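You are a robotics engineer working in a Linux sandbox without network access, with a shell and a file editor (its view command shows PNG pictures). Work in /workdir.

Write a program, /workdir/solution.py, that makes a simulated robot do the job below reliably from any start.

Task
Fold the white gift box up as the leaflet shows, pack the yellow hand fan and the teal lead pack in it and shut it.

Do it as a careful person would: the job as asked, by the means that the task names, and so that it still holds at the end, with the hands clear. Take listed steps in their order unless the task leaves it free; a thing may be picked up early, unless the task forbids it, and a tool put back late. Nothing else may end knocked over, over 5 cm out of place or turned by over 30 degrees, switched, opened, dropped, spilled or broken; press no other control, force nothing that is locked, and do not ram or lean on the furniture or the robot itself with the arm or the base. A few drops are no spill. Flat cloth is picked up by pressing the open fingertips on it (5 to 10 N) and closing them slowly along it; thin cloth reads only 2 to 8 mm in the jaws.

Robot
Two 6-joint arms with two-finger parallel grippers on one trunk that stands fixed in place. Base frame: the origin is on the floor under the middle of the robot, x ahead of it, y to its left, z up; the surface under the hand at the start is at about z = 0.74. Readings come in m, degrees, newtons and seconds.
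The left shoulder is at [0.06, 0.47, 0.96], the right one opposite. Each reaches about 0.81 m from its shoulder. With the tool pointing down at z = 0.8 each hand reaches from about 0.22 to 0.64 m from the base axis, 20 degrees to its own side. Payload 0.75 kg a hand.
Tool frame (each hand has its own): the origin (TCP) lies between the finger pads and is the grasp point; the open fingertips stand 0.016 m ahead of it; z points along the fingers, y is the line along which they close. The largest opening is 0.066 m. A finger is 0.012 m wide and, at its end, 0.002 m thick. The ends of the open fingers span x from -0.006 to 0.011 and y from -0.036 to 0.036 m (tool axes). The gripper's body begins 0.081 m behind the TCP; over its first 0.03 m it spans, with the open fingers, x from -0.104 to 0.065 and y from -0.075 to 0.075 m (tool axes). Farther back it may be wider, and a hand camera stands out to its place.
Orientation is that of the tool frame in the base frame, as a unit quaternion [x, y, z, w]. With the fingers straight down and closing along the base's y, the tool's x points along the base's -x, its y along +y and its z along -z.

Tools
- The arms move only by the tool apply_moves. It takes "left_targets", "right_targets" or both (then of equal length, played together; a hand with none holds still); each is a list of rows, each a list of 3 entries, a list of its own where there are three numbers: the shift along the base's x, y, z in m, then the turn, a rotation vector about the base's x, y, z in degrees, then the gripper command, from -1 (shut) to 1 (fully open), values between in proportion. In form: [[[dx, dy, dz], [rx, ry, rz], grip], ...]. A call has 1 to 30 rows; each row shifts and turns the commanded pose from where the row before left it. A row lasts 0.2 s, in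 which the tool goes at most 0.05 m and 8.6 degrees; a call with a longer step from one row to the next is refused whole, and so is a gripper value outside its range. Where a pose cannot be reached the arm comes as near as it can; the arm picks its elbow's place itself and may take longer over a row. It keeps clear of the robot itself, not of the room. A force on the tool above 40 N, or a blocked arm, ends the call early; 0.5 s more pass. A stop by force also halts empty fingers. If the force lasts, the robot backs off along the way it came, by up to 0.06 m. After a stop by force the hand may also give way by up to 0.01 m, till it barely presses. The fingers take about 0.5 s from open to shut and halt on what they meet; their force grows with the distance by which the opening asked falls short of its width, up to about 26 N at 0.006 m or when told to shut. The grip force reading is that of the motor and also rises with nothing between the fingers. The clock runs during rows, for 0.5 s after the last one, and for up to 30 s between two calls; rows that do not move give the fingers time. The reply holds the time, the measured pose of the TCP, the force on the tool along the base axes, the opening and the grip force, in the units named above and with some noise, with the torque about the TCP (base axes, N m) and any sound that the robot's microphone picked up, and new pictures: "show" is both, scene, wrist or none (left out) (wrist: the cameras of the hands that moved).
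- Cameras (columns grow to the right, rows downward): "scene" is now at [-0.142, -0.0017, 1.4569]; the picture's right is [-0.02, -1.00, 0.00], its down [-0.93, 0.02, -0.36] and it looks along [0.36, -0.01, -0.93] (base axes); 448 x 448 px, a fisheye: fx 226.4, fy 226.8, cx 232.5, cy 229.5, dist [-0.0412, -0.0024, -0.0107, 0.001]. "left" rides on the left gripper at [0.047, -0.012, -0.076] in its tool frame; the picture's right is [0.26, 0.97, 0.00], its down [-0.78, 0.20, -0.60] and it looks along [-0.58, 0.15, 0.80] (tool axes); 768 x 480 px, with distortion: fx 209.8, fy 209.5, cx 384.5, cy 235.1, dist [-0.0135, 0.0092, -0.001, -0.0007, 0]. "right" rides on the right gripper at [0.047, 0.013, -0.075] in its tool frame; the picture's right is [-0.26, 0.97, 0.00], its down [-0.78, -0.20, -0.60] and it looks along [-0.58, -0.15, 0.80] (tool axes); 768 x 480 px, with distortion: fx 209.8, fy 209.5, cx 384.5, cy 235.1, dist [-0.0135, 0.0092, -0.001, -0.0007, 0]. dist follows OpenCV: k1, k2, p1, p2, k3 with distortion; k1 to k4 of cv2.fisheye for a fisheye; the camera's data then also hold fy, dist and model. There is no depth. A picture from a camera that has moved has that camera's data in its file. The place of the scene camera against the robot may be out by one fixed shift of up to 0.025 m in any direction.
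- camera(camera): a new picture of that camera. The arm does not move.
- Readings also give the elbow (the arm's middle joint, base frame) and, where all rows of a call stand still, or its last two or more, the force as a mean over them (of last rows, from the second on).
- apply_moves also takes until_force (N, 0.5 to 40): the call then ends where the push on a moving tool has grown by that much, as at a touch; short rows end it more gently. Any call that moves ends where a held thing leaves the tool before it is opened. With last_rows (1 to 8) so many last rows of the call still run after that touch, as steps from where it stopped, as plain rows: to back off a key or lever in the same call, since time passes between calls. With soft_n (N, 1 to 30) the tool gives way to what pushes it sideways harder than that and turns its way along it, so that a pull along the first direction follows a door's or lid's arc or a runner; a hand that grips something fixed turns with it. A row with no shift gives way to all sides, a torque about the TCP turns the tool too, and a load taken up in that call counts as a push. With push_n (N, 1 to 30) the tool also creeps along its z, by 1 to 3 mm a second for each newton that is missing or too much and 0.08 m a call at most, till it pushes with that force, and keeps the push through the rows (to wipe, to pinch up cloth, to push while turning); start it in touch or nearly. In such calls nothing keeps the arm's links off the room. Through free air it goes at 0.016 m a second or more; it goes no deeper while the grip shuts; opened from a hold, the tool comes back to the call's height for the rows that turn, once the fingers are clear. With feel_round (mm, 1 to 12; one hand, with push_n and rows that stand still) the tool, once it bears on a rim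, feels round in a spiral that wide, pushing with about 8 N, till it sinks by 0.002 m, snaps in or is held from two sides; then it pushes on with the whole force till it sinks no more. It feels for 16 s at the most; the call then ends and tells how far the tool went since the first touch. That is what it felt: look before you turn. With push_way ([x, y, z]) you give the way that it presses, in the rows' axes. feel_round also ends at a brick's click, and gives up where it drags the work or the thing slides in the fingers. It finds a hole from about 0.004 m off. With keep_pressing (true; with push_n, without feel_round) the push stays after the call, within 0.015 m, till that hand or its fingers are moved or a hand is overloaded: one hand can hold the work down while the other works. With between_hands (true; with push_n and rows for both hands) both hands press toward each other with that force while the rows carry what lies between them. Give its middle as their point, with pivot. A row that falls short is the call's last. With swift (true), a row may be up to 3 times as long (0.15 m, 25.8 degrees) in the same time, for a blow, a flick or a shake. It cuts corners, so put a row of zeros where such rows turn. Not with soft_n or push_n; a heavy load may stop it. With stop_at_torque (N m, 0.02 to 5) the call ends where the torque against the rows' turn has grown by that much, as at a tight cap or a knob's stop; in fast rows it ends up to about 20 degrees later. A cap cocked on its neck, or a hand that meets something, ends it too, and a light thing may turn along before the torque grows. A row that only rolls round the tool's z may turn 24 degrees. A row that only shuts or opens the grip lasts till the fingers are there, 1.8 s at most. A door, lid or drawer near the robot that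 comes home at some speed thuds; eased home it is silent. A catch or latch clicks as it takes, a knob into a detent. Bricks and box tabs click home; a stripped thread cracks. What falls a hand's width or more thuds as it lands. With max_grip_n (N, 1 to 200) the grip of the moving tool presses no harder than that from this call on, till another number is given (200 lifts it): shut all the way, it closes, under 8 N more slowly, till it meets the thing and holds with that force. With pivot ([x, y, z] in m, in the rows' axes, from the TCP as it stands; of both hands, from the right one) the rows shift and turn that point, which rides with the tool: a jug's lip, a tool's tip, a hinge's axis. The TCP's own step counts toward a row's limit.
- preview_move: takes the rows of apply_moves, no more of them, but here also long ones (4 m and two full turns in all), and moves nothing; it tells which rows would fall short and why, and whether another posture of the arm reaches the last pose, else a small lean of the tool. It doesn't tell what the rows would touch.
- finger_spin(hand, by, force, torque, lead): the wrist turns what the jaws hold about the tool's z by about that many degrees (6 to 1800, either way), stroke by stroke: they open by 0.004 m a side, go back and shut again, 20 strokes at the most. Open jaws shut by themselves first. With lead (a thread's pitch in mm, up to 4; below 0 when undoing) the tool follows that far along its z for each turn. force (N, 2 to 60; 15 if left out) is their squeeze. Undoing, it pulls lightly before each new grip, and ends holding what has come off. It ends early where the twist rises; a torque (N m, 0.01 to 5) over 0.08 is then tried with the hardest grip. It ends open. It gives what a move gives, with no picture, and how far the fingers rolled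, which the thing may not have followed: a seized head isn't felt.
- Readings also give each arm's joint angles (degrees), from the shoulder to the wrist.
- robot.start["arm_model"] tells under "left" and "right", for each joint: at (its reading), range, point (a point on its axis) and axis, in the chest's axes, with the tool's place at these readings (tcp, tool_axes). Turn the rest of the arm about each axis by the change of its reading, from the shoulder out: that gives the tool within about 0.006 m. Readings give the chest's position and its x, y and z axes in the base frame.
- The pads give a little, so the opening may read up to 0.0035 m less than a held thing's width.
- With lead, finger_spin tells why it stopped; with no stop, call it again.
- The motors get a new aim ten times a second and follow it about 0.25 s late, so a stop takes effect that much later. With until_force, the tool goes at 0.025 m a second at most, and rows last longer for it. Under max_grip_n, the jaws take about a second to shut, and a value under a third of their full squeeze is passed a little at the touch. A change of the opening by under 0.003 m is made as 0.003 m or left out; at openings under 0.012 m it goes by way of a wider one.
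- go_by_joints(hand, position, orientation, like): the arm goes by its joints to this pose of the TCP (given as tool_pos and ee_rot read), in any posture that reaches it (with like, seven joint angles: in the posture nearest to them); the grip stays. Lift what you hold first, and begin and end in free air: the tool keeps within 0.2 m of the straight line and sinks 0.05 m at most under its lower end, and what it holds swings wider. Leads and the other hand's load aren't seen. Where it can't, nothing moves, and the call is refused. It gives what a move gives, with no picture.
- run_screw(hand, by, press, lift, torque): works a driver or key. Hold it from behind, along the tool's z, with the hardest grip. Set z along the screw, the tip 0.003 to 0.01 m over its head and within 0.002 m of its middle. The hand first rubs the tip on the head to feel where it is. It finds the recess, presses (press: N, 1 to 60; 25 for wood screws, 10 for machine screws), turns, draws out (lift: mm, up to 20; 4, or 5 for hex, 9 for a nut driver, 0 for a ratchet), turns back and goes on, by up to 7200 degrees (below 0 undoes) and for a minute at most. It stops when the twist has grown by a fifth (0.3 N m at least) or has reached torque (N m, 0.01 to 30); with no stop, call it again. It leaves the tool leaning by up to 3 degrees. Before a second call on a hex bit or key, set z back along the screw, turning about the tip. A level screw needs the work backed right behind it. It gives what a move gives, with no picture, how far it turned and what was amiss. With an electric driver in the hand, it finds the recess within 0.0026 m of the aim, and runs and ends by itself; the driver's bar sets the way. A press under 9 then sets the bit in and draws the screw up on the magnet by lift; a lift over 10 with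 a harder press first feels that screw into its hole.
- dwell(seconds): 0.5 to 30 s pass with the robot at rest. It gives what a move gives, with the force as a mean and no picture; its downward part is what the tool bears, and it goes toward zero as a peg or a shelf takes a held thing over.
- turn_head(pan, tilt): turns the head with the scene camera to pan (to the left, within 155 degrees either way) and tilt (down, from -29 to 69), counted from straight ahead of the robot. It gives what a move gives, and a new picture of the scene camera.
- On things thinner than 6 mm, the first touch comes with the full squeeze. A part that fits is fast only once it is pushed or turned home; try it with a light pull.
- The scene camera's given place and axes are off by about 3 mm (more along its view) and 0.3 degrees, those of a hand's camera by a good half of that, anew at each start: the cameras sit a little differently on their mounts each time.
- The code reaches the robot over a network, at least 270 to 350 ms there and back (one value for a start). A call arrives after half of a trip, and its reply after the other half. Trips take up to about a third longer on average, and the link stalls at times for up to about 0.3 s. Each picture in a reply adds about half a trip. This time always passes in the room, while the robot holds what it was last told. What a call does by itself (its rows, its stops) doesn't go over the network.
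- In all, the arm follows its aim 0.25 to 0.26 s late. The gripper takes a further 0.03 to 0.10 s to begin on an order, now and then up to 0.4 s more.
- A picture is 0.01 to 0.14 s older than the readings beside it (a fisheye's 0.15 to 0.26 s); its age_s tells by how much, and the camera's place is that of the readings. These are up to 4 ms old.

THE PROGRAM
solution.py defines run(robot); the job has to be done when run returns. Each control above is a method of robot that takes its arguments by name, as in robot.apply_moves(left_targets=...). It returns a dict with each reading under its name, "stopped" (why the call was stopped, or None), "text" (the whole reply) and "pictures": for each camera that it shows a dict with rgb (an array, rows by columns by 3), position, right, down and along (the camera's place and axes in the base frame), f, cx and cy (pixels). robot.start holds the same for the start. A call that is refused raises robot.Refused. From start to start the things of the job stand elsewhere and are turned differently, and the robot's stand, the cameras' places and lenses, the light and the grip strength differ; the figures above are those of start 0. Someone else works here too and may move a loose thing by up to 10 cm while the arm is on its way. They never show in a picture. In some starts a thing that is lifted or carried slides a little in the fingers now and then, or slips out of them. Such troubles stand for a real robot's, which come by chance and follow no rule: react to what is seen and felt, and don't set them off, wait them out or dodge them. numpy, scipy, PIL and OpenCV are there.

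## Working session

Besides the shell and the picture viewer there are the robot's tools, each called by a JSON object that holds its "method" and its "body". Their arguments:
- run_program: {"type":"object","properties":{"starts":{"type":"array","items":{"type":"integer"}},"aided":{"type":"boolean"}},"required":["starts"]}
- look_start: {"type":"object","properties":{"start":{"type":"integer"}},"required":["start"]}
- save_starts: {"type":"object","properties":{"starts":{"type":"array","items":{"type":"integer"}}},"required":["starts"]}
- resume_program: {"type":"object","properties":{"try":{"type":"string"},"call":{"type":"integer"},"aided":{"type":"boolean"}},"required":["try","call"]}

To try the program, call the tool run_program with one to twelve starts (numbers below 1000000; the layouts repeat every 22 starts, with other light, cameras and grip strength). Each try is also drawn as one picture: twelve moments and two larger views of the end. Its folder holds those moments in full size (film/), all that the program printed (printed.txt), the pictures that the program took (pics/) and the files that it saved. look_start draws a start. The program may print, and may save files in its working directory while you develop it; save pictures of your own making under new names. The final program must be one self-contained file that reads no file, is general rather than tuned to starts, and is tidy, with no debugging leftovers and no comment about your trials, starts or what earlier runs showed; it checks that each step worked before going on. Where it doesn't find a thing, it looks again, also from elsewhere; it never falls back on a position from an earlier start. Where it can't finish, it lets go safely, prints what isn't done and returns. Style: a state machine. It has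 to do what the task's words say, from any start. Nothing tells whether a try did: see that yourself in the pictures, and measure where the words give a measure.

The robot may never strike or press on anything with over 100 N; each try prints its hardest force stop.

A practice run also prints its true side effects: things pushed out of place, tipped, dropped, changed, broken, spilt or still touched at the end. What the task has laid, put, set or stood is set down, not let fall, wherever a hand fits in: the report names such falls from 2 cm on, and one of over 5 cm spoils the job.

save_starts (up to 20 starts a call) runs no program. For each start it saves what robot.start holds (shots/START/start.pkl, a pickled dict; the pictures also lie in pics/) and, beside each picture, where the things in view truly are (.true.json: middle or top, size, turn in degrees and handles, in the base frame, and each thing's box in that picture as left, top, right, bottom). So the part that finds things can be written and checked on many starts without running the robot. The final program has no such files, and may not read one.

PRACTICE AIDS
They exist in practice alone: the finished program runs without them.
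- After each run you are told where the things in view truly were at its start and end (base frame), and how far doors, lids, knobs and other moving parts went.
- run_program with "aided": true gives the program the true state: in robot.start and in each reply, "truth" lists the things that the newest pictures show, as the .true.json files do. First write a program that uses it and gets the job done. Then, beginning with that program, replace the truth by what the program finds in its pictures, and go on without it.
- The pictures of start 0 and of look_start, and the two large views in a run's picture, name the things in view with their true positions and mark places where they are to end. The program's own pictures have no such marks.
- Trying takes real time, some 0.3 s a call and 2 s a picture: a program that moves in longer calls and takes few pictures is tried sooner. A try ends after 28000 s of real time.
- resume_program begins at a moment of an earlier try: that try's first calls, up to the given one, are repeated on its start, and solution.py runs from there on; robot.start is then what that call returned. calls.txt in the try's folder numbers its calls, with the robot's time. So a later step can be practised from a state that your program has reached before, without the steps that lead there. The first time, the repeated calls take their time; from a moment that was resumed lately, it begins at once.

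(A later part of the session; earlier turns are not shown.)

```bash
cd /workdir/dev; cat p1_arm.py p2_box.py p4_move.py
```

```text
"""Fold the white gift box, pack the hand fan and the lead pack in it, and shut it."""
from functools import partial

import cv2
import numpy as np
from scipy.spatial.transform import Rotation

# ---------------------------------------------------------------- geometry and kinematics
# Lengths are in mm and angles in degrees throughout; only the robot's own calls use metres.

HANDS = ('left', 'right')
SIDE = {'left': 1, 'right': -1}
OTHER = {'left': 'right', 'right': 'left'}
TABLE = 740.0
UP = np.array([0.0, 0.0, 1.0])
TIP = np.array([2.5, 0.0, 16.0])            # middle of the shut fingertips in the tool frame
UPPER_ARM = np.array([59.55, 0.0, 300.0])
FOREARM, WRIST = 300.0, 199.8
JOINT_MIN = np.array([-175, -104, 14, -175, -105, -175])
JOINT_MAX = np.array([175, 70, 178, 175, 126, 175])


def sin(a):
    return np.sin(np.radians(a))


def cos(a):
    return np.cos(np.radians(a))


def atan2(y, x):
    return np.degrees(np.arctan2(y, x))


def wrap(a):
    return (a + 180) % 360 - 180


def unit(v):
    v = np.asarray(v, float)
    return v / (np.linalg.norm(v, axis=-1, keepdims=True) + 1e-12)


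def rot_x(a):
    return np.array([[1, 0, 0], [0, cos(a), -sin(a)], [0, sin(a), cos(a)]])


def rot_y(a):
    return np.array([[cos(a), 0, sin(a)], [0, 1, 0], [-sin(a), 0, cos(a)]])


def rot_z(a):
    return np.array([[cos(a), -sin(a), 0], [sin(a), cos(a), 0], [0, 0, 1]])


def to_matrix(v):
    return Rotation.from_rotvec(v, degrees=True).as_matrix()


def to_vector(R):
    return Rotation.from_matrix(R).as_rotvec(degrees=True)


def tool_axes(along, closing):
    """Tool orientation with the fingers along one direction and closing as near as can be along another."""
    z = unit(along)
    y = unit(closing - z * np.dot(closing, z))
    return np.array([np.cross(y, z), y, z]).T


def shoulder(hand):
    return np.array([60.0, 470.0 * SIDE[hand], 960.0])


def chain(hand, q):
    """Elbow, wrist, tool orientation and the six joint axes."""
    s = SIDE[hand]
    waist = rot_z(-s * q[0])
    upper = waist @ rot_y(q[1])
    fore = upper @ rot_y(q[2])
    rolled = fore @ rot_z(-s * q[3])
    R = rolled @ rot_y(q[4]) @ rot_z(-s * q[5])
    elbow = shoulder(hand) + upper @ UPPER_ARM
    axes = [-s * UP, waist[:, 1], waist[:, 1], -s * fore[:, 2], rolled[:, 1], -s * R[:, 2]]
    return elbow, elbow + fore[:, 2] * FOREARM, R, axes


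def forward(hand, q):
    _, wrist, R, _ = chain(hand, q)
    return wrist + R[:, 2] * WRIST, R


def inverse(hand, p, R, near=None):
    """Joint angles for a TCP pose, with the wrist bent as at `near` or else down; None if it is out of reach."""
    s = SIDE[hand]
    w = p - R[:, 2] * WRIST - shoulder(hand)
    upper, offset = np.linalg.norm(UPPER_ARM), atan2(UPPER_ARM[0], UPPER_ARM[2])
    c = (w @ w - upper ** 2 - FOREARM ** 2) / (2 * upper * FOREARM)
    if abs(c) > 1:
        return None
    bend, waist = np.degrees(np.arccos(c)), atan2(w[1], w[0])
    lift = atan2(np.hypot(w[0], w[1]), w[2]) - atan2(FOREARM * sin(bend), upper + FOREARM * c) - offset
    M = (rot_z(waist) @ rot_y(lift + bend + offset)).T @ R
    pitch = np.degrees(np.arccos(np.clip(M[2, 2], -1, 1)))
    roll, spin = -s * atan2(M[1, 2], M[0, 2]), -s * atan2(M[2, 1], -M[2, 0])
    arm = [-s * waist, lift, bend + offset]
    postures = [np.array(arm + [roll, pitch, spin]), np.array(arm + [wrap(roll + 180), -pitch, wrap(spin + 180)])]
    return postures[0] if near is None else min(postures, key=lambda q: np.abs(q - near).sum())


def motor_aim(hand, q, lean):
    """The aim under which the soft joints come to rest at q; lean (-1 to 1) is the way each one last turned."""
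    elbow, wrist, R, axes = chain(hand, q)
    origins = [shoulder(hand)] * 2 + [elbow] + [wrist] * 3
    weights = (((origins[0] + elbow) / 2, 7.8, 2), ((elbow + wrist) / 2, 7.8, 3), (wrist + R[:, 2] * 80, 8.8, 6))
    load = np.array([sum(axes[j] @ np.cross(at - origins[j], -UP) * n for at, n, upto in weights if j < upto)
                     for j in range(6)]) / 1000
    friction = np.array([0.11, 0.15 + 0.14 * abs(load[1]), 0.33, 0.13, 0.23, 0.18])
    return q + friction * lean - load * [0, 0.19, 0.13, 0.6, 0.3, 0]


# ---------------------------------------------------------------- the box
# Box frame: origin under the middle of the floor, x toward the lid, y to the left.

CARD = 1.5
HALF_W, HALF_L, HEIGHT = 53.5, 118.2, 75.0


def _panels():
    """name -> (parent, point on the hinge, way the flat panel runs from the hinge, outline)."""
    def both(half):
        return half + [(x, -y) for x, y in half[::-1]]

    ear = [(126.5, 116), (124.5, 139), (112.5, 164), (58, 164), (55.3, 160), (55.3, 116)]
    wing = [(229, 110), (204, 175.5), (175, 175.5), (158, 165), (146, 152), (136, 137), (131, 123), (129.5, 110)]
    panels = {
        'floor': (None, (0, 0), (0, 0), both([(-53.5, 118.2), (53.5, 118.2)])),
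        'front': ('floor', (-53.5, 0), (-1, 0), both([(-128.5, 116), (-53.5, 116)])),
        'back': ('floor', (53.5, 0), (1, 0), both([(53.5, 116), (128.5, 116)])),
        'lid': ('back', (128.5, 0), (1, 0), both([(128.5, 110), (233, 110)])),
        'flap': ('lid', (233, 0), (1, 0), both([(233, 106.5), (281, 106.5), (296, 100), (302.5, 85)])),
    }
    for hand, s in SIDE.items():
        for name, parent, y, outline in (
                ('front ear', 'front', 116, [(-x, y) for x, y in ear]),
                ('back ear', 'back', 116, ear),
                ('wing', 'lid', 110, wing),
                ('outer', 'floor', 118.2, [(-54, 118.2), (-54, 193.3), (54, 193.3), (54, 118.2)]),
                ('top', hand + ' outer', 193.3, [(-51.5, 193.3), (-51.5, 198), (51.5, 198), (51.5, 193.3)]),
                ('inner', hand + ' top', 198, [(-51, 198), (-48.5, 271.5), (48.5, 271.5), (51, 198)])):
            panels[hand + ' ' + name] = (parent, (0, s * y), (0, s), [(x, s * y) for x, y in outline])
    return {name: (parent, np.array([*hinge, 0.0]), np.array([*out, 0.0]), np.array(outline, float))
            for name, (parent, hinge, out, outline) in panels.items()}


PANELS = _panels()
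NAMES = list(PANELS)
FOLDS = NAMES[1:]


def _edge_samples():
    """Points along the panels' edges: panel number, place, outward direction and whether it is a cut edge."""
    rows = []
    for i, (parent, hinge, out, outline) in enumerate(PANELS.values()):
        children = [p for p in PANELS.values() if p[0] == NAMES[i]]
        for a, b in zip(outline, np.roll(outline, -1, axis=0)):
            length = np.linalg.norm(b - a)
            normal = unit([b[1] - a[1], a[0] - b[0]])
            normal *= np.sign(normal @ (a - outline.mean(0)))
            if length < 10:
                continue
            for t in np.arange(3, length - 2, 5) / length:
                at = a + t * (b - a)
                crease = any(abs((at - h[:2]) @ o[:2]) < 0.5 and o.any() for _, h, o, _ in children + [PANELS[NAMES[i]]])
                notch = at[0] < -128 and abs(at[1]) < 12
                tab = abs(at[1]) > 271 and 17 < abs(at[0]) < 39
                if not notch and not tab:
                    rows.append((i, *at, *normal, not crease))
    rows = np.array(rows)
    flat = np.zeros((len(rows), 1))
    return rows[:, 0].astype(int), np.c_[rows[:, 1:3], flat], np.c_[rows[:, 3:5], flat], rows[:, 5] > 0


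EDGE_PANEL, EDGE_AT, EDGE_OUT, EDGE_CUT = _edge_samples()


def lineage(name):
    return [name] + lineage(PANELS[name][0]) if name else []


CARRIES = np.array([[fold in lineage(name) for fold in FOLDS] for name in NAMES])


class Box:
    """Where the box lies (x, y, yaw) and how far each crease is folded."""

    def __init__(self, place, folds=None):
        self.place = np.array(place, float)
        self.folds = dict(folds or dict.fromkeys(FOLDS, 0.0))

    def copy(self):
        return Box(self.place, self.folds)

    @property
    def axes(self):
        return rot_z(self.place[2])

    def point(self, x, y, z):
        return self.axes @ [x, y, z] + [self.place[0], self.place[1], TABLE]

    def local(self, p):
        return (p - self.point(0, 0, 0)) @ self.axes

    def frames(self):
        """name -> (R, t) that takes a point of the flat blank's middle plane to the room."""
        frames = {'floor': (self.axes, self.point(0, 0, CARD / 2))}
        for name in FOLDS:
            parent, hinge, out, _ = PANELS[name]
            R, t = frames[parent]
            turn = (rot_y(-out[0] * self.folds[name]) if out[0] else rot_x(out[1] * self.folds[name]))
            frames[name] = (R @ turn, t + R @ (hinge - turn @ hinge))
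        return frames


def first_hit(frames, origin, through):
    """How far each ray from origin goes till it meets card, as a share of the way to its point `through`."""
    nearest = np.full(len(through), np.inf)
    for name, (R, t) in frames.items():
        start, way = (origin - t) @ R, (through - origin) @ R
        share = -start[2] / np.where(np.abs(way[:, 2]) < 1e-9, 1e-9, way[:, 2])
        at = start[:2] + share[:, None] * way[:, :2]
        outline = PANELS[name][3]
        side = np.roll(outline, -1, axis=0) - outline
        cross = side[:, 0] * (at[:, 1:] - outline[:, 1]) - side[:, 1] * (at[:, :1] - outline[:, 0])
        inside = ((cross >= 0).all(1) | (cross <= 0).all(1)) & (share > 0)
        nearest = np.where(inside, np.minimum(nearest, share), nearest)
    return nearest


# ---------------------------------------------------------------- moving

class Trouble(Exception):
    """A step did not go as it should."""


class Pose:
    """Middle of the fingertips, tool axes, opening of the jaws, and the force that the tips are to exert."""

    def __init__(self, tip, axes, gap=0.0, force=(0, 0, 0)):
        self.tip, self.axes, self.gap, self.force = np.array(tip, float), axes, gap, np.array(force, float)

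    def but(self, by=(0, 0, 0), **changes):
        pose = Pose(**{**vars(self), **changes})
        pose.tip = pose.tip + by
        return pose

    def toward(self, goal, share):
        turn = to_matrix(to_vector(goal.axes @ self.axes.T) * share)
        return Pose(self.tip + (goal.tip - self.tip) * share, turn @ self.axes,
                    self.gap + (goal.gap - self.gap) * share, self.force + (goal.force - self.force) * share)

    def joints(self, hand, near=None):
        return inverse(hand, self.tip - self.axes @ TIP, self.axes, near)


def levers(hand, q):
    """Torque about each joint (N m) for each newton at the fingertips."""
    elbow, wrist, R, axes = chain(hand, q)
    tip = wrist + R @ (TIP + [0, 0, WRIST])
    return np.cross(axes, tip - np.array([shoulder(hand)] * 2 + [elbow] + [wrist] * 3)) / 1000


class Arms:
    """Moves the fingertips to true poses, allowing for the soft joints and the errors of their readings."""

    STIFFNESS = np.radians([43, 265, 227, 10, 37, 10])      # N m a degree
    FRICTION = np.array([0.1, 4.6, 1.3, 0.04, 0.15, 0.04])  # N m

    def __init__(self, robot):
        self.robot, self.reply, self.sight = robot, robot.start, Sight()
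        self.aim, self.goal, self.lean = {}, {}, {}
        self.trim = {hand: np.zeros(6) for hand in HANDS}
        for hand in HANDS:
            self.take_over(hand, self.gap(hand))

    def call(self, control, **arguments):
        reply = getattr(self.robot, control)(**arguments)
        self.reply = {**self.reply, 'pictures': {}, **reply}
        return self.reply

    def read_pose(self, hand):
        return np.array(self.reply[hand + '_tool_pos']) * 1000, Rotation.from_quat(self.reply[hand + '_ee_rot']).as_matrix()

    def offsets(self, hand):
        return self.sight.error[hand][:6]

    def joints(self, hand):
        q = joint_readings(self.reply, hand)
        exact = inverse(hand, *self.read_pose(hand), q)
        return (q if exact is None or np.abs(exact - q).max() > 2 else exact) + self.offsets(hand)

    def gap(self, hand):
        return self.reply[hand + '_width'] * 1000

    def pose(self, hand):
        p, R = forward(hand, self.joints(hand))
        return Pose(p + R @ TIP, R, self.gap(hand))

    def felt(self, hand):
        """The force that the fingertips exert, from how far the joints have given way."""
        q = self.joints(hand) - self.offsets(hand)
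        aim = inverse(hand, *self.aim[hand], q)
        torque = (aim - self.trim[hand] - motor_aim(hand, q, self.lean[hand])) * self.STIFFNESS
        return np.linalg.lstsq(levers(hand, q) / self.FRICTION[:, None], torque / self.FRICTION, rcond=None)[0]

    def take_over(self, hand, gap):
        self.aim[hand], self.goal[hand], self.lean[hand] = self.read_pose(hand), self.pose(hand).but(gap=gap), np.zeros(6)

    def jump(self, hand, pose):
        """Goes to a pose in free air by the joints."""
        q = pose.joints(hand)
        p, R = forward(hand, q - self.offsets(hand))
        self.call('go_by_joints', hand=hand, position=(p / 1000).tolist(), orientation=Rotation.from_matrix(R).as_quat().tolist())
        self.take_over(hand, self.goal[hand].gap)
        self.aim[hand] = (p, R)

    def _row(self, hand, pose, q):
        """The row that takes the aim on to pose, and the joints there."""
        after = pose.joints(hand, q)
        if after is None:
            raise Trouble(f'the {hand} hand cannot reach {pose.tip.round()}')
        self.lean[hand] = np.clip(self.lean[hand] + (after - q) / 0.04, -1, 1)
        aim = motor_aim(hand, after - self.offsets(hand), self.lean[hand]) + self.trim[hand]
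        p, R = forward(hand, aim + levers(hand, after) @ pose.force / self.STIFFNESS)
        shift, turn = p - self.aim[hand][0], to_vector(R @ self.aim[hand][1].T)
        share = min(1, 49 / (np.linalg.norm(shift) + 1e-9), 8.5 / (np.linalg.norm(turn) + 1e-9))
        self.aim[hand] = (self.aim[hand][0] + shift * share, to_matrix(turn * share) @ self.aim[hand][1])
        return [(shift * share / 1000).tolist(), (turn * share).tolist(), float(np.clip(pose.gap / 33 - 1, -1, 1))], after

    def move(self, paths, step=30, turn=7, rest=0, show='none', **options):
        """Takes each hand in paths through its poses, by at most step mm and turn degrees in 0.2 s."""
        paths = {hand: path if isinstance(path, list) else [path] for hand, path in paths.items()}
        rows = {hand: [] for hand in paths}
        q = {hand: self.goal[hand].joints(hand, self.joints(hand)) for hand in paths}
        for i in range(max(map(len, paths.values()))):
            legs = {hand: (self.goal[hand], path[min(i, len(path) - 1)]) for hand, path in paths.items()}
            count = 1 + int(max(max(np.linalg.norm(b.tip - a.tip) / step, np.linalg.norm(b.force - a.force) / 4,
                                    np.linalg.norm(to_vector(b.axes @ a.axes.T)) / turn) for a, b in legs.values()) - 1e-6)
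            for hand, (a, b) in legs.items():
                for k in range(1, count + 1):
                    row, q[hand] = self._row(hand, a.toward(b, k / count), q[hand])
                    rows[hand].append(row)
                self.goal[hand] = b
        for hand in paths:
            rows[hand] += [[[0, 0, 0], [0, 0, 0], rows[hand][-1][2]]] * rest
        total = len(rows[hand])
        for first in range(0, total, 30):
            targets = {hand + '_targets': rows[hand][first:first + 30] for hand in paths}
            self.call('apply_moves', show=show if first + 30 >= total else 'none', **targets, **options)
            if self.reply['stopped'] or 'out of reach' in self.reply['text']:
                for hand in paths:
                    self.take_over(hand, self.goal[hand].gap)
                return False
        return True

    def settle(self, *hands):
        """In free air: learns what the joints fall short by, and makes up for it from now on."""
        for hand in hands:
            q = self.joints(hand)
            self.trim[hand] = self.trim[hand] + 0.7 * (self.goal[hand].joints(hand, q) - q)

    def view(self, camera):
        if camera not in self.reply['pictures']:
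            self.call('camera', camera=camera)
        view = View(camera, self.reply)
        view.locate(self.sight.error[camera])
        return view
```

```bash
cd /workdir/dev; cat p5_hands.py p6_job.py dbg.py b1.py b2.py
```

```text
# ---------------------------------------------------------------- working on the box
# Places and directions are given in the box's frame for the left hand, and mirrored for the right.

X, Y = np.array([1.0, 0.0, 0.0]), np.array([0.0, 1.0, 0.0])
OPEN = 66.0


def lean(inward=0, ahead=0):
    """The way the fingers point: down, but turned toward the other hand and toward the lid."""
    return rot_x(-inward) @ rot_y(-ahead) @ -UP


def arc(hinge, out, angle, radius):
    """The point at that radius on a panel that lay along `out` and has been folded up by angle."""
    return hinge + (out * cos(angle) + UP * sin(angle)) * radius


def stretched(hand, pose):
    q = pose.joints(hand)
    return q is None or q[2] < 34 or q[1] > 66


class Hands(Arms):
    """Poses and small moves at the box."""

    def __init__(self, robot):
        super().__init__(robot)
        self.box = None
        self.headroom = 120.0

    def mirror(self, hand):
        return self.box.axes * [1, SIDE[hand], 1]

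    def local(self, hand, point):
        return self.box.local(point) * [1, SIDE[hand], 1]

    def at(self, hand, point, along=-UP, closing=Y, gap=0, finger=0, force=(0, 0, 0), frame=None):
        """A pose with the point between the fingertips, or at the one on the side `finger` (1 or -1) of closing."""
        R, origin = frame or (self.box.axes, self.box.point(0, 0, 0))
        M = R * [1, SIDE[hand], 1]
        axes = tool_axes(M @ along, M @ closing * SIDE[hand])
        return Pose(origin + M @ point - axes[:, 1] * SIDE[hand] * finger * gap / 2, axes, gap, self.mirror(hand) @ force)

    def overhead(self, hand, pose):
        """The pose raised over everything on the table, and drawn in as far as the arm needs."""
        pose = pose.but(tip=[*pose.tip[:2], max(pose.tip[2], TABLE + self.headroom)], force=(0, 0, 0))
        while stretched(hand, pose):
            pose = pose.but(unit(shoulder(hand) - pose.tip) * [8, 8, 0])
        return pose

    def travel(self, goals, **options):
        """Takes each hand up, across by its joints, and down to its goal."""
        paths = {}
        for hand, goal in goals.items():
            ends = [self.overhead(hand, pose) for pose in (self.goal[hand], goal)]
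            a, b = (pose.joints(hand) for pose in ends)
            paths[hand] = [ends[0]]
            for share in np.linspace(0, 1, 5)[1:]:
                p, R = forward(hand, a + (b - a) * share)
                paths[hand].append(self.overhead(hand, Pose(p + R @ TIP, R, goal.gap)))
            paths[hand].append(goal)
        self.sure(self.move(paths, step=45, turn=8.3, **options))

    def sure(self, moved):
        if not moved:
            raise Trouble('a move was stopped: ' + str(self.reply['stopped']))

    def aside(self, hand):
        """A pose out of the other hand's way, with the box in the camera's view."""
        return self.at(hand, [10, 200, self.headroom + 20], lean(10), Y - 0.15 * X, OPEN)

    def hold(self, hand, x, y, along, closing=Y, brace=(0, 0, 0)):
        """Presses the box on the table with the shut fingertips; brace is a side force against the other hand's."""
        pose = self.at(hand, [x, y, CARD + 1.5], along, closing)
        while stretched(hand, pose):
            pose = pose.but(axes=to_matrix(2 * unit(np.cross(UP, shoulder(hand) - pose.tip))) @ pose.axes)
        self.travel({hand: pose.but(8 * UP)})
        self.settle(hand)
        self.sure(self.move({hand: [pose, pose.but(force=-15 * UP), pose.but(force=self.mirror(hand) @ brace - 15 * UP)]}, step=4))

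    def let_go(self, hand):
        """Lifts a hand that holds the box down and takes it aside."""
        pose = self.pose(hand).but(gap=self.goal[hand].gap)
        self.sure(self.move({hand: [pose, pose.but(15 * UP), self.overhead(hand, pose)]}))
        self.travel({hand: self.aside(hand)}, rest=1, show='wrist')

    def scoop(self, hand, hinge, out, length, tilt=8):
        """Lifts a flat panel by its edge with the pad of one open finger, and pinches it upright.

        Gives a maker of poses for that finger on the panel's arc. A try that slips leaves the edge a
        little raised, which gives the next one a better purchase."""
        def finger(angle, radius, push=0, down=0, gap=OPEN, tilt=tilt):
            force = -arc(0, out, angle, push) - down * UP
            return self.at(hand, arc(centre, out, angle, radius), -arc(0, out, 90 - tilt, 1), out, gap, 1, force)

        for _ in range(4):
            centre = np.array([*hinge, 0.0])
            self.travel({hand: finger(0, length + 3.5).but(8 * UP)})
            self.settle(hand)
            self.sure(self.move({hand: [finger(0, length + 3.5), finger(0, length + 3.5, down=2.5), finger(0, length, 4, 2)]}, step=4, rest=2))
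            pose = self.pose(hand)
            touch = self.local(hand, pose.tip + pose.axes[:, 1] * SIDE[hand] * OPEN / 2) - centre
            self.note('edge', touch)
            centre = centre + touch @ UP * UP + np.clip(touch @ out - length, -2, 2) * out
            self.sure(self.move({hand: [finger(0, length, 3.5, 1)] + [finger(angle, length, 3) for angle in (0, 3, 15, 27, 39, 51, 63)]}))
            self.sure(self.move({hand: [finger(72, length - 4), finger(80, length - 24), finger(82, length - 26)]}, step=8, rest=1))
            self.sure(self.move({hand: finger(87, length - 24, gap=0, tilt=3)}, step=10, rest=3))
            if self.gap(hand) > 0.4:
                return finger
            self.note('MISSED')
        raise Trouble(f'the {hand} hand could not lift a panel off the table')

    def look(self, cameras, doubt=None, place=(20, 20, 8)):
        """Fits the box's place, and the folds named in doubt, to new pictures."""
        views = [self.view(camera) for camera in cameras]
        return self.sight.fit(views, self.box, (25, 15, 8, 4, 3), place, doubt)

    def note(self, *what):
        pass


# ---------------------------------------------------------------- the job

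FLIP = {'back': 1, 'front': -1}
WORK_X = 390.0      # the box stands this far ahead, so that the front wall clears the robot's trunk


class Job(Hands):

    def survey(self):
        for hand in HANDS:
            self.jump(hand, Pose([330, SIDE[hand] * 330, 960], rot_z(-SIDE[hand] * 45) @ tool_axes(-UP, Y), OPEN))
        self.call('turn_head', pan=0, tilt=62)
        views = [self.view('scene')]
        self.box = find_blank(views[0])
        middle = np.clip(self.box.place[1], -60, 60)
        for x, y, z, inward, ahead, spin in ((330, 200, 900, 0, 0, 80), (420, 130, 880, 35, 20, 40),
                                             (380, 130, 860, 10, -10, 0), (310, 130, 850, 30, 0, 50)):
            self.move({hand: Pose([x, middle + s * y, z], rot_x(-s * inward) @ rot_y(-ahead) @ rot_z(-s * spin) @ tool_axes(-UP, Y), OPEN)
                       for hand, s in SIDE.items()}, rest=1, show='wrist')
            views += [self.view(hand) for hand in HANDS]
        for hand in HANDS:
            own = [view for view in views if view.name == hand]
            self.sight.fingertips[hand] = (own[0], fingertip_pixels(own))
        self.sight.fit(views, self.box, (40, 30, 20, 12, 6, 3, 3), learn=True)
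        for hand in HANDS:
            self.goal[hand] = self.pose(hand).but(gap=OPEN)

    def crease_wing(self, hand):
        """Scoops a wing off the table and irons it onto the lid, so that it stands up by itself."""
        finger = self.scoop(hand, (190, 110), Y, 65.5)
        self.sure(self.move({hand: [finger(88, 42, gap=30)] + [finger(angle, 42, gap=36) for angle in (100, 120, 140, 158)] + [finger(172, 42, down=3, gap=36)]}, step=12, rest=1))
        self.sure(self.move({hand: [finger(*at, gap=50) for at in ((150, 46), (125, 62), (105, 85), (85, 105))]}, step=20, rest=2, show='wrist'))
        self.box.folds[hand + ' wing'] = 92

    def wing_grip(self, hand, back=0, lid=0, wing=88, gap=0, out=0, force=(0, 0, 0), place=None):
        """The pose that holds a wing, with the back wall at one angle and the lid at another to the table."""
        box = Box(self.box.place if place is None else place, {**self.box.folds, 'back': back, 'lid': lid - back, hand + ' wing': wing})
        along = -X * sin(6) - Y * cos(6)
        self.shape = box
        return self.at(hand, [181, 135, 0] - along * out, along, -UP, gap, 0, force, box.frames()[hand + ' wing'])

    def pinch_wing(self, hand, back=0, lid=0):
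        self.travel({hand: self.wing_grip(hand, back, lid, 88, 50, 55)})
        self.sure(self.move({hand: [self.wing_grip(hand, back, lid, 88, 50), self.wing_grip(hand, back, lid)]}, step=15, rest=3))
        if self.gap(hand) < 0.4:
            raise Trouble(f'the {hand} wing is not in the jaws')

    def release_wing(self, hand, back=0, lid=0):
        self.sure(self.move({hand: [self.wing_grip(hand, back, lid, 88, 40), self.wing_grip(hand, back, lid, 88, 40, 45)]}, step=15))

    def carry(self, hand, place, back=0, lid=0):
        places = [self.box.place + (np.array(place) - self.box.place) * share for share in np.linspace(0, 1, 5)]
        self.sure(self.move({hand: [self.wing_grip(hand, back, lid, place=p) for p in places]}, step=10, turn=3, rest=1))
        self.box.place = places[-1]

    def wings(self):
        hand = 'left' if self.box.place[2] > 0 else 'right'
        other = self.far = OTHER[hand]
        self.travel({hand: self.aside(hand)})
        self.hold(other, 30, 10, lean(28, 8))
        self.crease_wing(hand)
        self.pinch_wing(hand)
        self.let_go(other)
        self.carry(hand, [290, 0, 0])
        self.release_wing(hand)
        self.look([other])
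        self.hold(hand, 35, 10, lean(26, 4))
        self.crease_wing(other)

    def back_wall(self):
        hand, other = self.far, OTHER[self.far]

        def grip(back, lid, wing, bend=0, press=0):
            force = (UP * cos(back) - X * sin(back)) * bend - arc(0, X, back, press)
            return self.wing_grip(hand, back, lid, wing, force=force)

        self.pinch_wing(hand)
        self.hold(other, -6, 25, lean(14))
        for p in [grip(20, 20, 70, 1), grip(45, 42, 45, 1), grip(65, 45, 35, 1.5), grip(45, 5, 35), grip(45, -5, 40),
                  grip(70, 0, 50, 2, 2), grip(92, 5, 60, 2.5, 2), grip(106, 10, 70, 2.5, 2)]:
            self.sure(self.move({hand: p}, step=8, turn=4, rest=1, show='wrist'))
        self.let_go(other)
        for p in [grip(130, 18, 80, 2, 1), grip(150, 26, 88, 2.5), grip(166, 32, 88, 6)]:
            self.sure(self.move({hand: p}, step=8, turn=4, rest=1, show='wrist'))
        self.sure(self.move({hand: [grip(145, 22, 88, 1.8), grip(120, 12, 88, 1), grip(88, 3, 88)]}, step=10, rest=1))
        self.carry(hand, [WORK_X + 8, 0, 0], 82, 3)
        self.sure(self.move({hand: grip(86, 3, 88)}, step=10, rest=1))
        self.release_wing(hand, 86, 3)
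        self.headroom = 175
        self.travel({hand: self.aside(hand) for hand in HANDS}, rest=1, show='wrist')
        self.box.folds.update({'back': 85, 'lid': -80, 'left back ear': -22, 'right back ear': -22})
        self.look(HANDS, {'back': 8, 'lid': 8, 'left wing': 8, 'right wing': 8, 'left back ear': 10, 'right back ear': 10})

    def front_wall(self):
        hand, other = 'right', 'left'
        self.hold(other, 40, 36, lean(10, 2), -X, -2 * X)
        self.scoop(hand, (-53.5, 55), -X, 75, tilt=5)

        def pusher(angle, y=76, radius=56, down=0):
            self.shape = Box(self.box.place, {**self.box.folds, 'front': min(angle, 165)})
            point = arc(np.array([-53.5, y, 0]), -X, angle, radius) - arc(0, -X, angle + 90, 2)
            return self.at(hand, point, lean(8, 12), -X, 30, 1, -down * UP)

        self.sure(self.move({hand: [pusher(86, 55), pusher(86)] + [pusher(angle) for angle in (100, 120, 140, 155)] + [pusher(166, down=7)]}, step=10, rest=1, show='wrist'))
        self.sure(self.move({hand: [pusher(145), pusher(120), pusher(95), pusher(85, radius=95)]}, step=12))
        self.box.folds.update({'front': 84, 'left front ear': -25, 'right front ear': -25})
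        self.travel({hand: self.aside(hand)}, rest=1, show='wrist')
        self.let_go(other)
        self.look(HANDS, {'front': 8, 'back': 8, 'lid': 8, **{f'{h} {w} ear': 10 for h in HANDS for w in ('front', 'back')}})

    def ears(self, wall):
        """Pinches both ears of a wall from above and twists them in."""
        s = 1 if wall == 'back' else -1
        slant = self.box.folds[wall]

        def grip(hand, ear, slant=88, gap=0, out=0):
            self.shape = Box(self.box.place, {**self.box.folds, wall: slant, f'{hand} {wall} ear': ear})
            along = -s * X * cos(12) - Y * sin(12)
            point = np.array([s * (HALF_W + 49), 149, 0]) + s * X * out
            return self.at(hand, point, along, -UP * FLIP[wall], gap, frame=self.shape.frames()[f'{hand} {wall} ear'])

        start = {hand: self.box.folds[f'{hand} {wall} ear'] for hand in HANDS}
        self.travel({hand: grip(hand, start[hand], slant, 36, 45) for hand in HANDS})
        self.settle(*HANDS)
        self.sure(self.move({hand: [grip(hand, start[hand], slant, 36), grip(hand, start[hand], slant)] for hand in HANDS}, step=12, rest=3))
        if min(map(self.gap, HANDS)) < 0.4:
            raise Trouble(f'an ear of the {wall} wall is not in the jaws')
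        self.sure(self.move({hand: [grip(hand, ear) for ear in np.linspace(start[hand], 72, 8)[1:]] for hand in HANDS}, rest=1, show='wrist'))
        for hand in HANDS:
            self.sure(self.move({hand: [grip(hand, ear) for ear in (97, 115, 133)]}, rest=1, show='wrist'))
            self.sure(self.move({hand: [grip(hand, ear) for ear in (115, 95, 72)]}))
        self.sure(self.move({hand: [grip(hand, 72, gap=22), grip(hand, 72, gap=22, out=45)] for hand in HANDS}, step=15, rest=1))
        self.travel({hand: self.aside(hand) for hand in HANDS}, rest=1, show='wrist')
        self.box.folds.update({f'{hand} {wall} ear': 70 for hand in HANDS})
        self.look(HANDS, {'front': 8, 'back': 8, 'lid': 8, **{f'{h} {w} ear': 10 for h in HANDS for w in ('front', 'back')}})

    def side_grip(self, hand, outer, inner, gap=0, radius=50, tool=None, finger=0, off=0, pull=0):
        """A pose at the inner side wall, with both halves at these angles to the table."""
        top = (outer + inner) / 2
        self.shape = Box(self.box.place, {**self.box.folds, hand + ' outer': outer, hand + ' top': top - outer, hand + ' inner': inner - top})
        point = arc(arc(arc(np.array([0, HALF_L, CARD / 2]), Y, outer, 75.1), Y, top, 4.7), Y, inner, radius) - arc(0, Y, inner + 90, off)
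        tool = inner if tool is None else tool
        return self.at(hand, point, X * sin(8) - arc(0, Y, tool, 1), -arc(0, Y, tool + 90, 1), gap, finger, arc(0, Y, inner, pull))

    def raise_side(self, hand):
        """Raises a side wall by its inner half."""
        grip = partial(self.side_grip, hand)
        self.hold(OTHER[hand], 0, 45, lean(10), -X, -1.5 * Y)
        self.scoop(hand, (0, 198), Y, 73.5, tilt=5)
        for outer, inner in ((20, 90), (50, 95), (88, 105)):
            self.sure(self.move({hand: grip(outer, inner)}, step=10, turn=4, rest=1, show='wrist'))
        self.sure(self.move({hand: [grip(65, 96), grip(42, 86)]}, step=10, turn=4, rest=1))
        self.sure(self.move({hand: [grip(42, 86, 30), grip(42, 86, 30, 95), grip(42, 86, OPEN, 95, 45, -1, 40), grip(42, 86, OPEN, 48, 45, -1, 30)]},
                            step=15, rest=2, show='wrist'))

    def roll_side(self, hand):
        """Rolls the inner half over the ears into the box."""
        grip = partial(self.side_grip, hand)
        self.sure(self.move({hand: grip(42, 86, OPEN, 18, 45, -1, 20)}, step=10))
        for outer, inner, tool, gap, radius, pull in ((60, 103, 45, 66, 15, 0), (88, 132, 48, 66, 13, 0), (90, 155, 52, 58, 18, 1.5),
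                                                      (90, 180, 58, 46, 24, 1.5), (90, 205, 68, 42, 31, 1.5), (90, 228, 80, 36, 38, 1.5),
                                                      (90, 250, 88, 25, 45, 1.5), (90, 263, 90, 14, 50, 1.5), (90, 270, 90, 7, 53, 1.5)):
            self.sure(self.move({hand: grip(outer, inner, gap, radius, tool, -1, 1, pull)}, step=6, turn=4, rest=1, show='wrist'))

import pickle,time,traceback,sys
np.set_printoptions(precision=1,suppress=True,linewidth=200)
def short(n): return n if ' ' not in n else ''.join(w[0] for w in n.split())
TN={'back wall':'back','front wall':'front','lid':'lid','tuck flap':'flap'}
for _h in HANDS:
    for a,b in(('front ear','front ear'),('back ear','back ear'),('lid wing','wing'),('outer wall','outer'),('wall top','top'),('inner wall','inner')): TN[_h+' '+a]=_h+' '+b
def caller():
    f=sys._getframe(2); n=[]
    while f and len(n)<2:
        if f.f_code.co_name[0]!='_' and f.f_code.co_name not in('move','call','sure','view','_row','note','<dictcomp>','<listcomp>','body','run','<module>','_run_code','_run_module_code','_run_module','run_path'): n.append(f.f_code.co_name[:10])
        f=f.f_back
    return '<'.join(n)
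class Dbg(Job):
    SKIP=('robot','reply','log','sight','goal','box','t0','n0','quiet','mute','shape','tt','last','tag','side_grip')
    def __init__(s,robot):
        s.n0=0; s.log=[]; s.tag=''; s.quiet=False; s.mute=False; s.tf={}; s.tb=None; s.last={}; s.tt={}; s.gauge=np.zeros(3)
        Job.__init__(s,robot); s.t0=time.time(); s.truth(robot.start)
    def truth(s,r):
        for t in r.get('truth') or []:
            n=t['name'].replace('white gift box','').strip(); s.tt[n]=t
            if 'now' in t: s.tf[TN.get(n,n)]=t['now']
            if n=='': s.tb=(round(t['centre'][0]*1000),round(t['centre'][1]*1000),t['yaw']+90,t.get('tilt'))
    def changes(s):
        now={short(k):round(v) for k,v in s.tf.items()}; now['box']=s.tb
        d={k:v for k,v in now.items() if (v!=s.last.get(k) if k=='box' else abs(v-s.last.get(k,0))>1)}; s.last.update(d)
        return ' '.join('%s=%s'%kv for kv in sorted(d.items())).replace(', ',',')
    def note(s,*a): print('  .',*a)
    def call(s,control,**a):
        r=Job.call(s,control,**a); s.truth(r); s.tag=caller()
        s.log.append(dict(tag=s.tag,control=control,r=r,goal={h:vars(g) for h,g in s.goal.items()},error=dict(s.sight.error),tf=dict(s.tf),tb=s.tb,tt=dict(s.tt),n=s.n0+len(s.log)+1,gauge=s.gauge,state=pickle.dumps(s.state())))
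        snd=[l for l in r['text'].split('\n') if 'sound' in l or 'click' in l or 'hear' in l or 'reach' in l]
        if snd or r['stopped']: print('  !!',s.n0+len(s.log),r['stopped'],snd)
        return r
    def move(s,paths,**k):
        ok=Job.move(s,paths,**k); c=s.changes() if s.tb else ''; t=''
        for h in paths:
            if s.box is None: break
            p=s.pose(h); e=(p.tip-s.goal[h].tip)@s.mirror(h)
            if not s.quiet and('travel' not in s.tag or np.abs(e).max()>6): t+=' %s e%s'%(h[0],e.round().astype(int))+(' w%.1f'%p.gap if s.goal[h].gap<10 and p.gap>.3 else '')
        if t or(c and not s.mute): print('#%d'%(s.n0+len(s.log)),s.tag+t,'|',c)
        return ok
    def survey(s):
        q=s.quiet; s.quiet=True; r=Job.survey(s); s.quiet=q
        if s.tb: s.gauge=s.box.place-s.tb[:3]
        print('box',s.box.place,'gauge',s.gauge); return r
    def look(s,cameras,doubt=None,*a,**k):
        n=Job.look(s,cameras,doubt,*a,**k)
        if s.log: s.log[-1]['state']=pickle.dumps(s.state())
        print('  look',s.n0+len(s.log),'t%.0f'%s.reply['time_s'],s.box.place.round(),'err',s.box.place-s.gauge-s.tb[:3] if s.tb else '',sum(n.values()),' '.join('%s=%.0f/%.0f(%d)'%(short(f),s.box.folds[f],s.tf.get(f,np.nan),n[f]) for f in doubt or {})); return n
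    def state(s):
        d={k:v for k,v in vars(s).items() if k not in s.SKIP}
        d.update(goal={h:vars(g) for h,g in s.goal.items()},error=s.sight.error,box=s.box and vars(s.box)); return d
    def restore(s,blob,n):
        import base64
        d=pickle.loads(base64.b64decode(blob)); s.n0=n
        s.goal={h:Pose(**g) for h,g in d.pop('goal').items()}; s.sight.error=d.pop('error'); s.box=Box(**d.pop('box')); vars(s).update(d); s.changes()
    def done(s):
        if s.log: s.log[-1]['state']=pickle.dumps(s.state())
        pickle.dump(s.log,open('log.pkl','wb')); print('real %.0f'%(time.time()-s.t0),s.tb,' '.join('%s=%.0f'%(short(n),v) for n,v in sorted(s.tf.items()) if abs(v)>1))
def run(robot):
    m=Dbg(robot)
    if 'STATE' in globals(): m.restore(*STATE)
    try: body(m)
    except Exception: print(traceback.format_exc().strip().split('\n')[-1][:200],[f.name+':%d'%f.lineno for f in traceback.extract_tb(sys.exc_info()[2])][1:])
    finally: m.done()
def body(m):
    m.quiet=m.mute=True; m.survey()
    m.wings(); m.back_wall(); print(m.changes()); m.mute=False;  m.front_wall(); m.quiet=False; m.ears('back'); m.ears('front')
def body(m):
    m.quiet=False; h='left'; m.roll_side(h); g=partial(m.side_grip,h)
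    m.move({h:g(90,270,3,53,90,-1,1)},rest=3,show='wrist')
    m.move({h:[g(90,270,3,50,90,-1,1),g(90,270,50,50,90,0,1),g(90,270,50,-30,90,0,1)]},step=10,rest=8,show='wrist')
```

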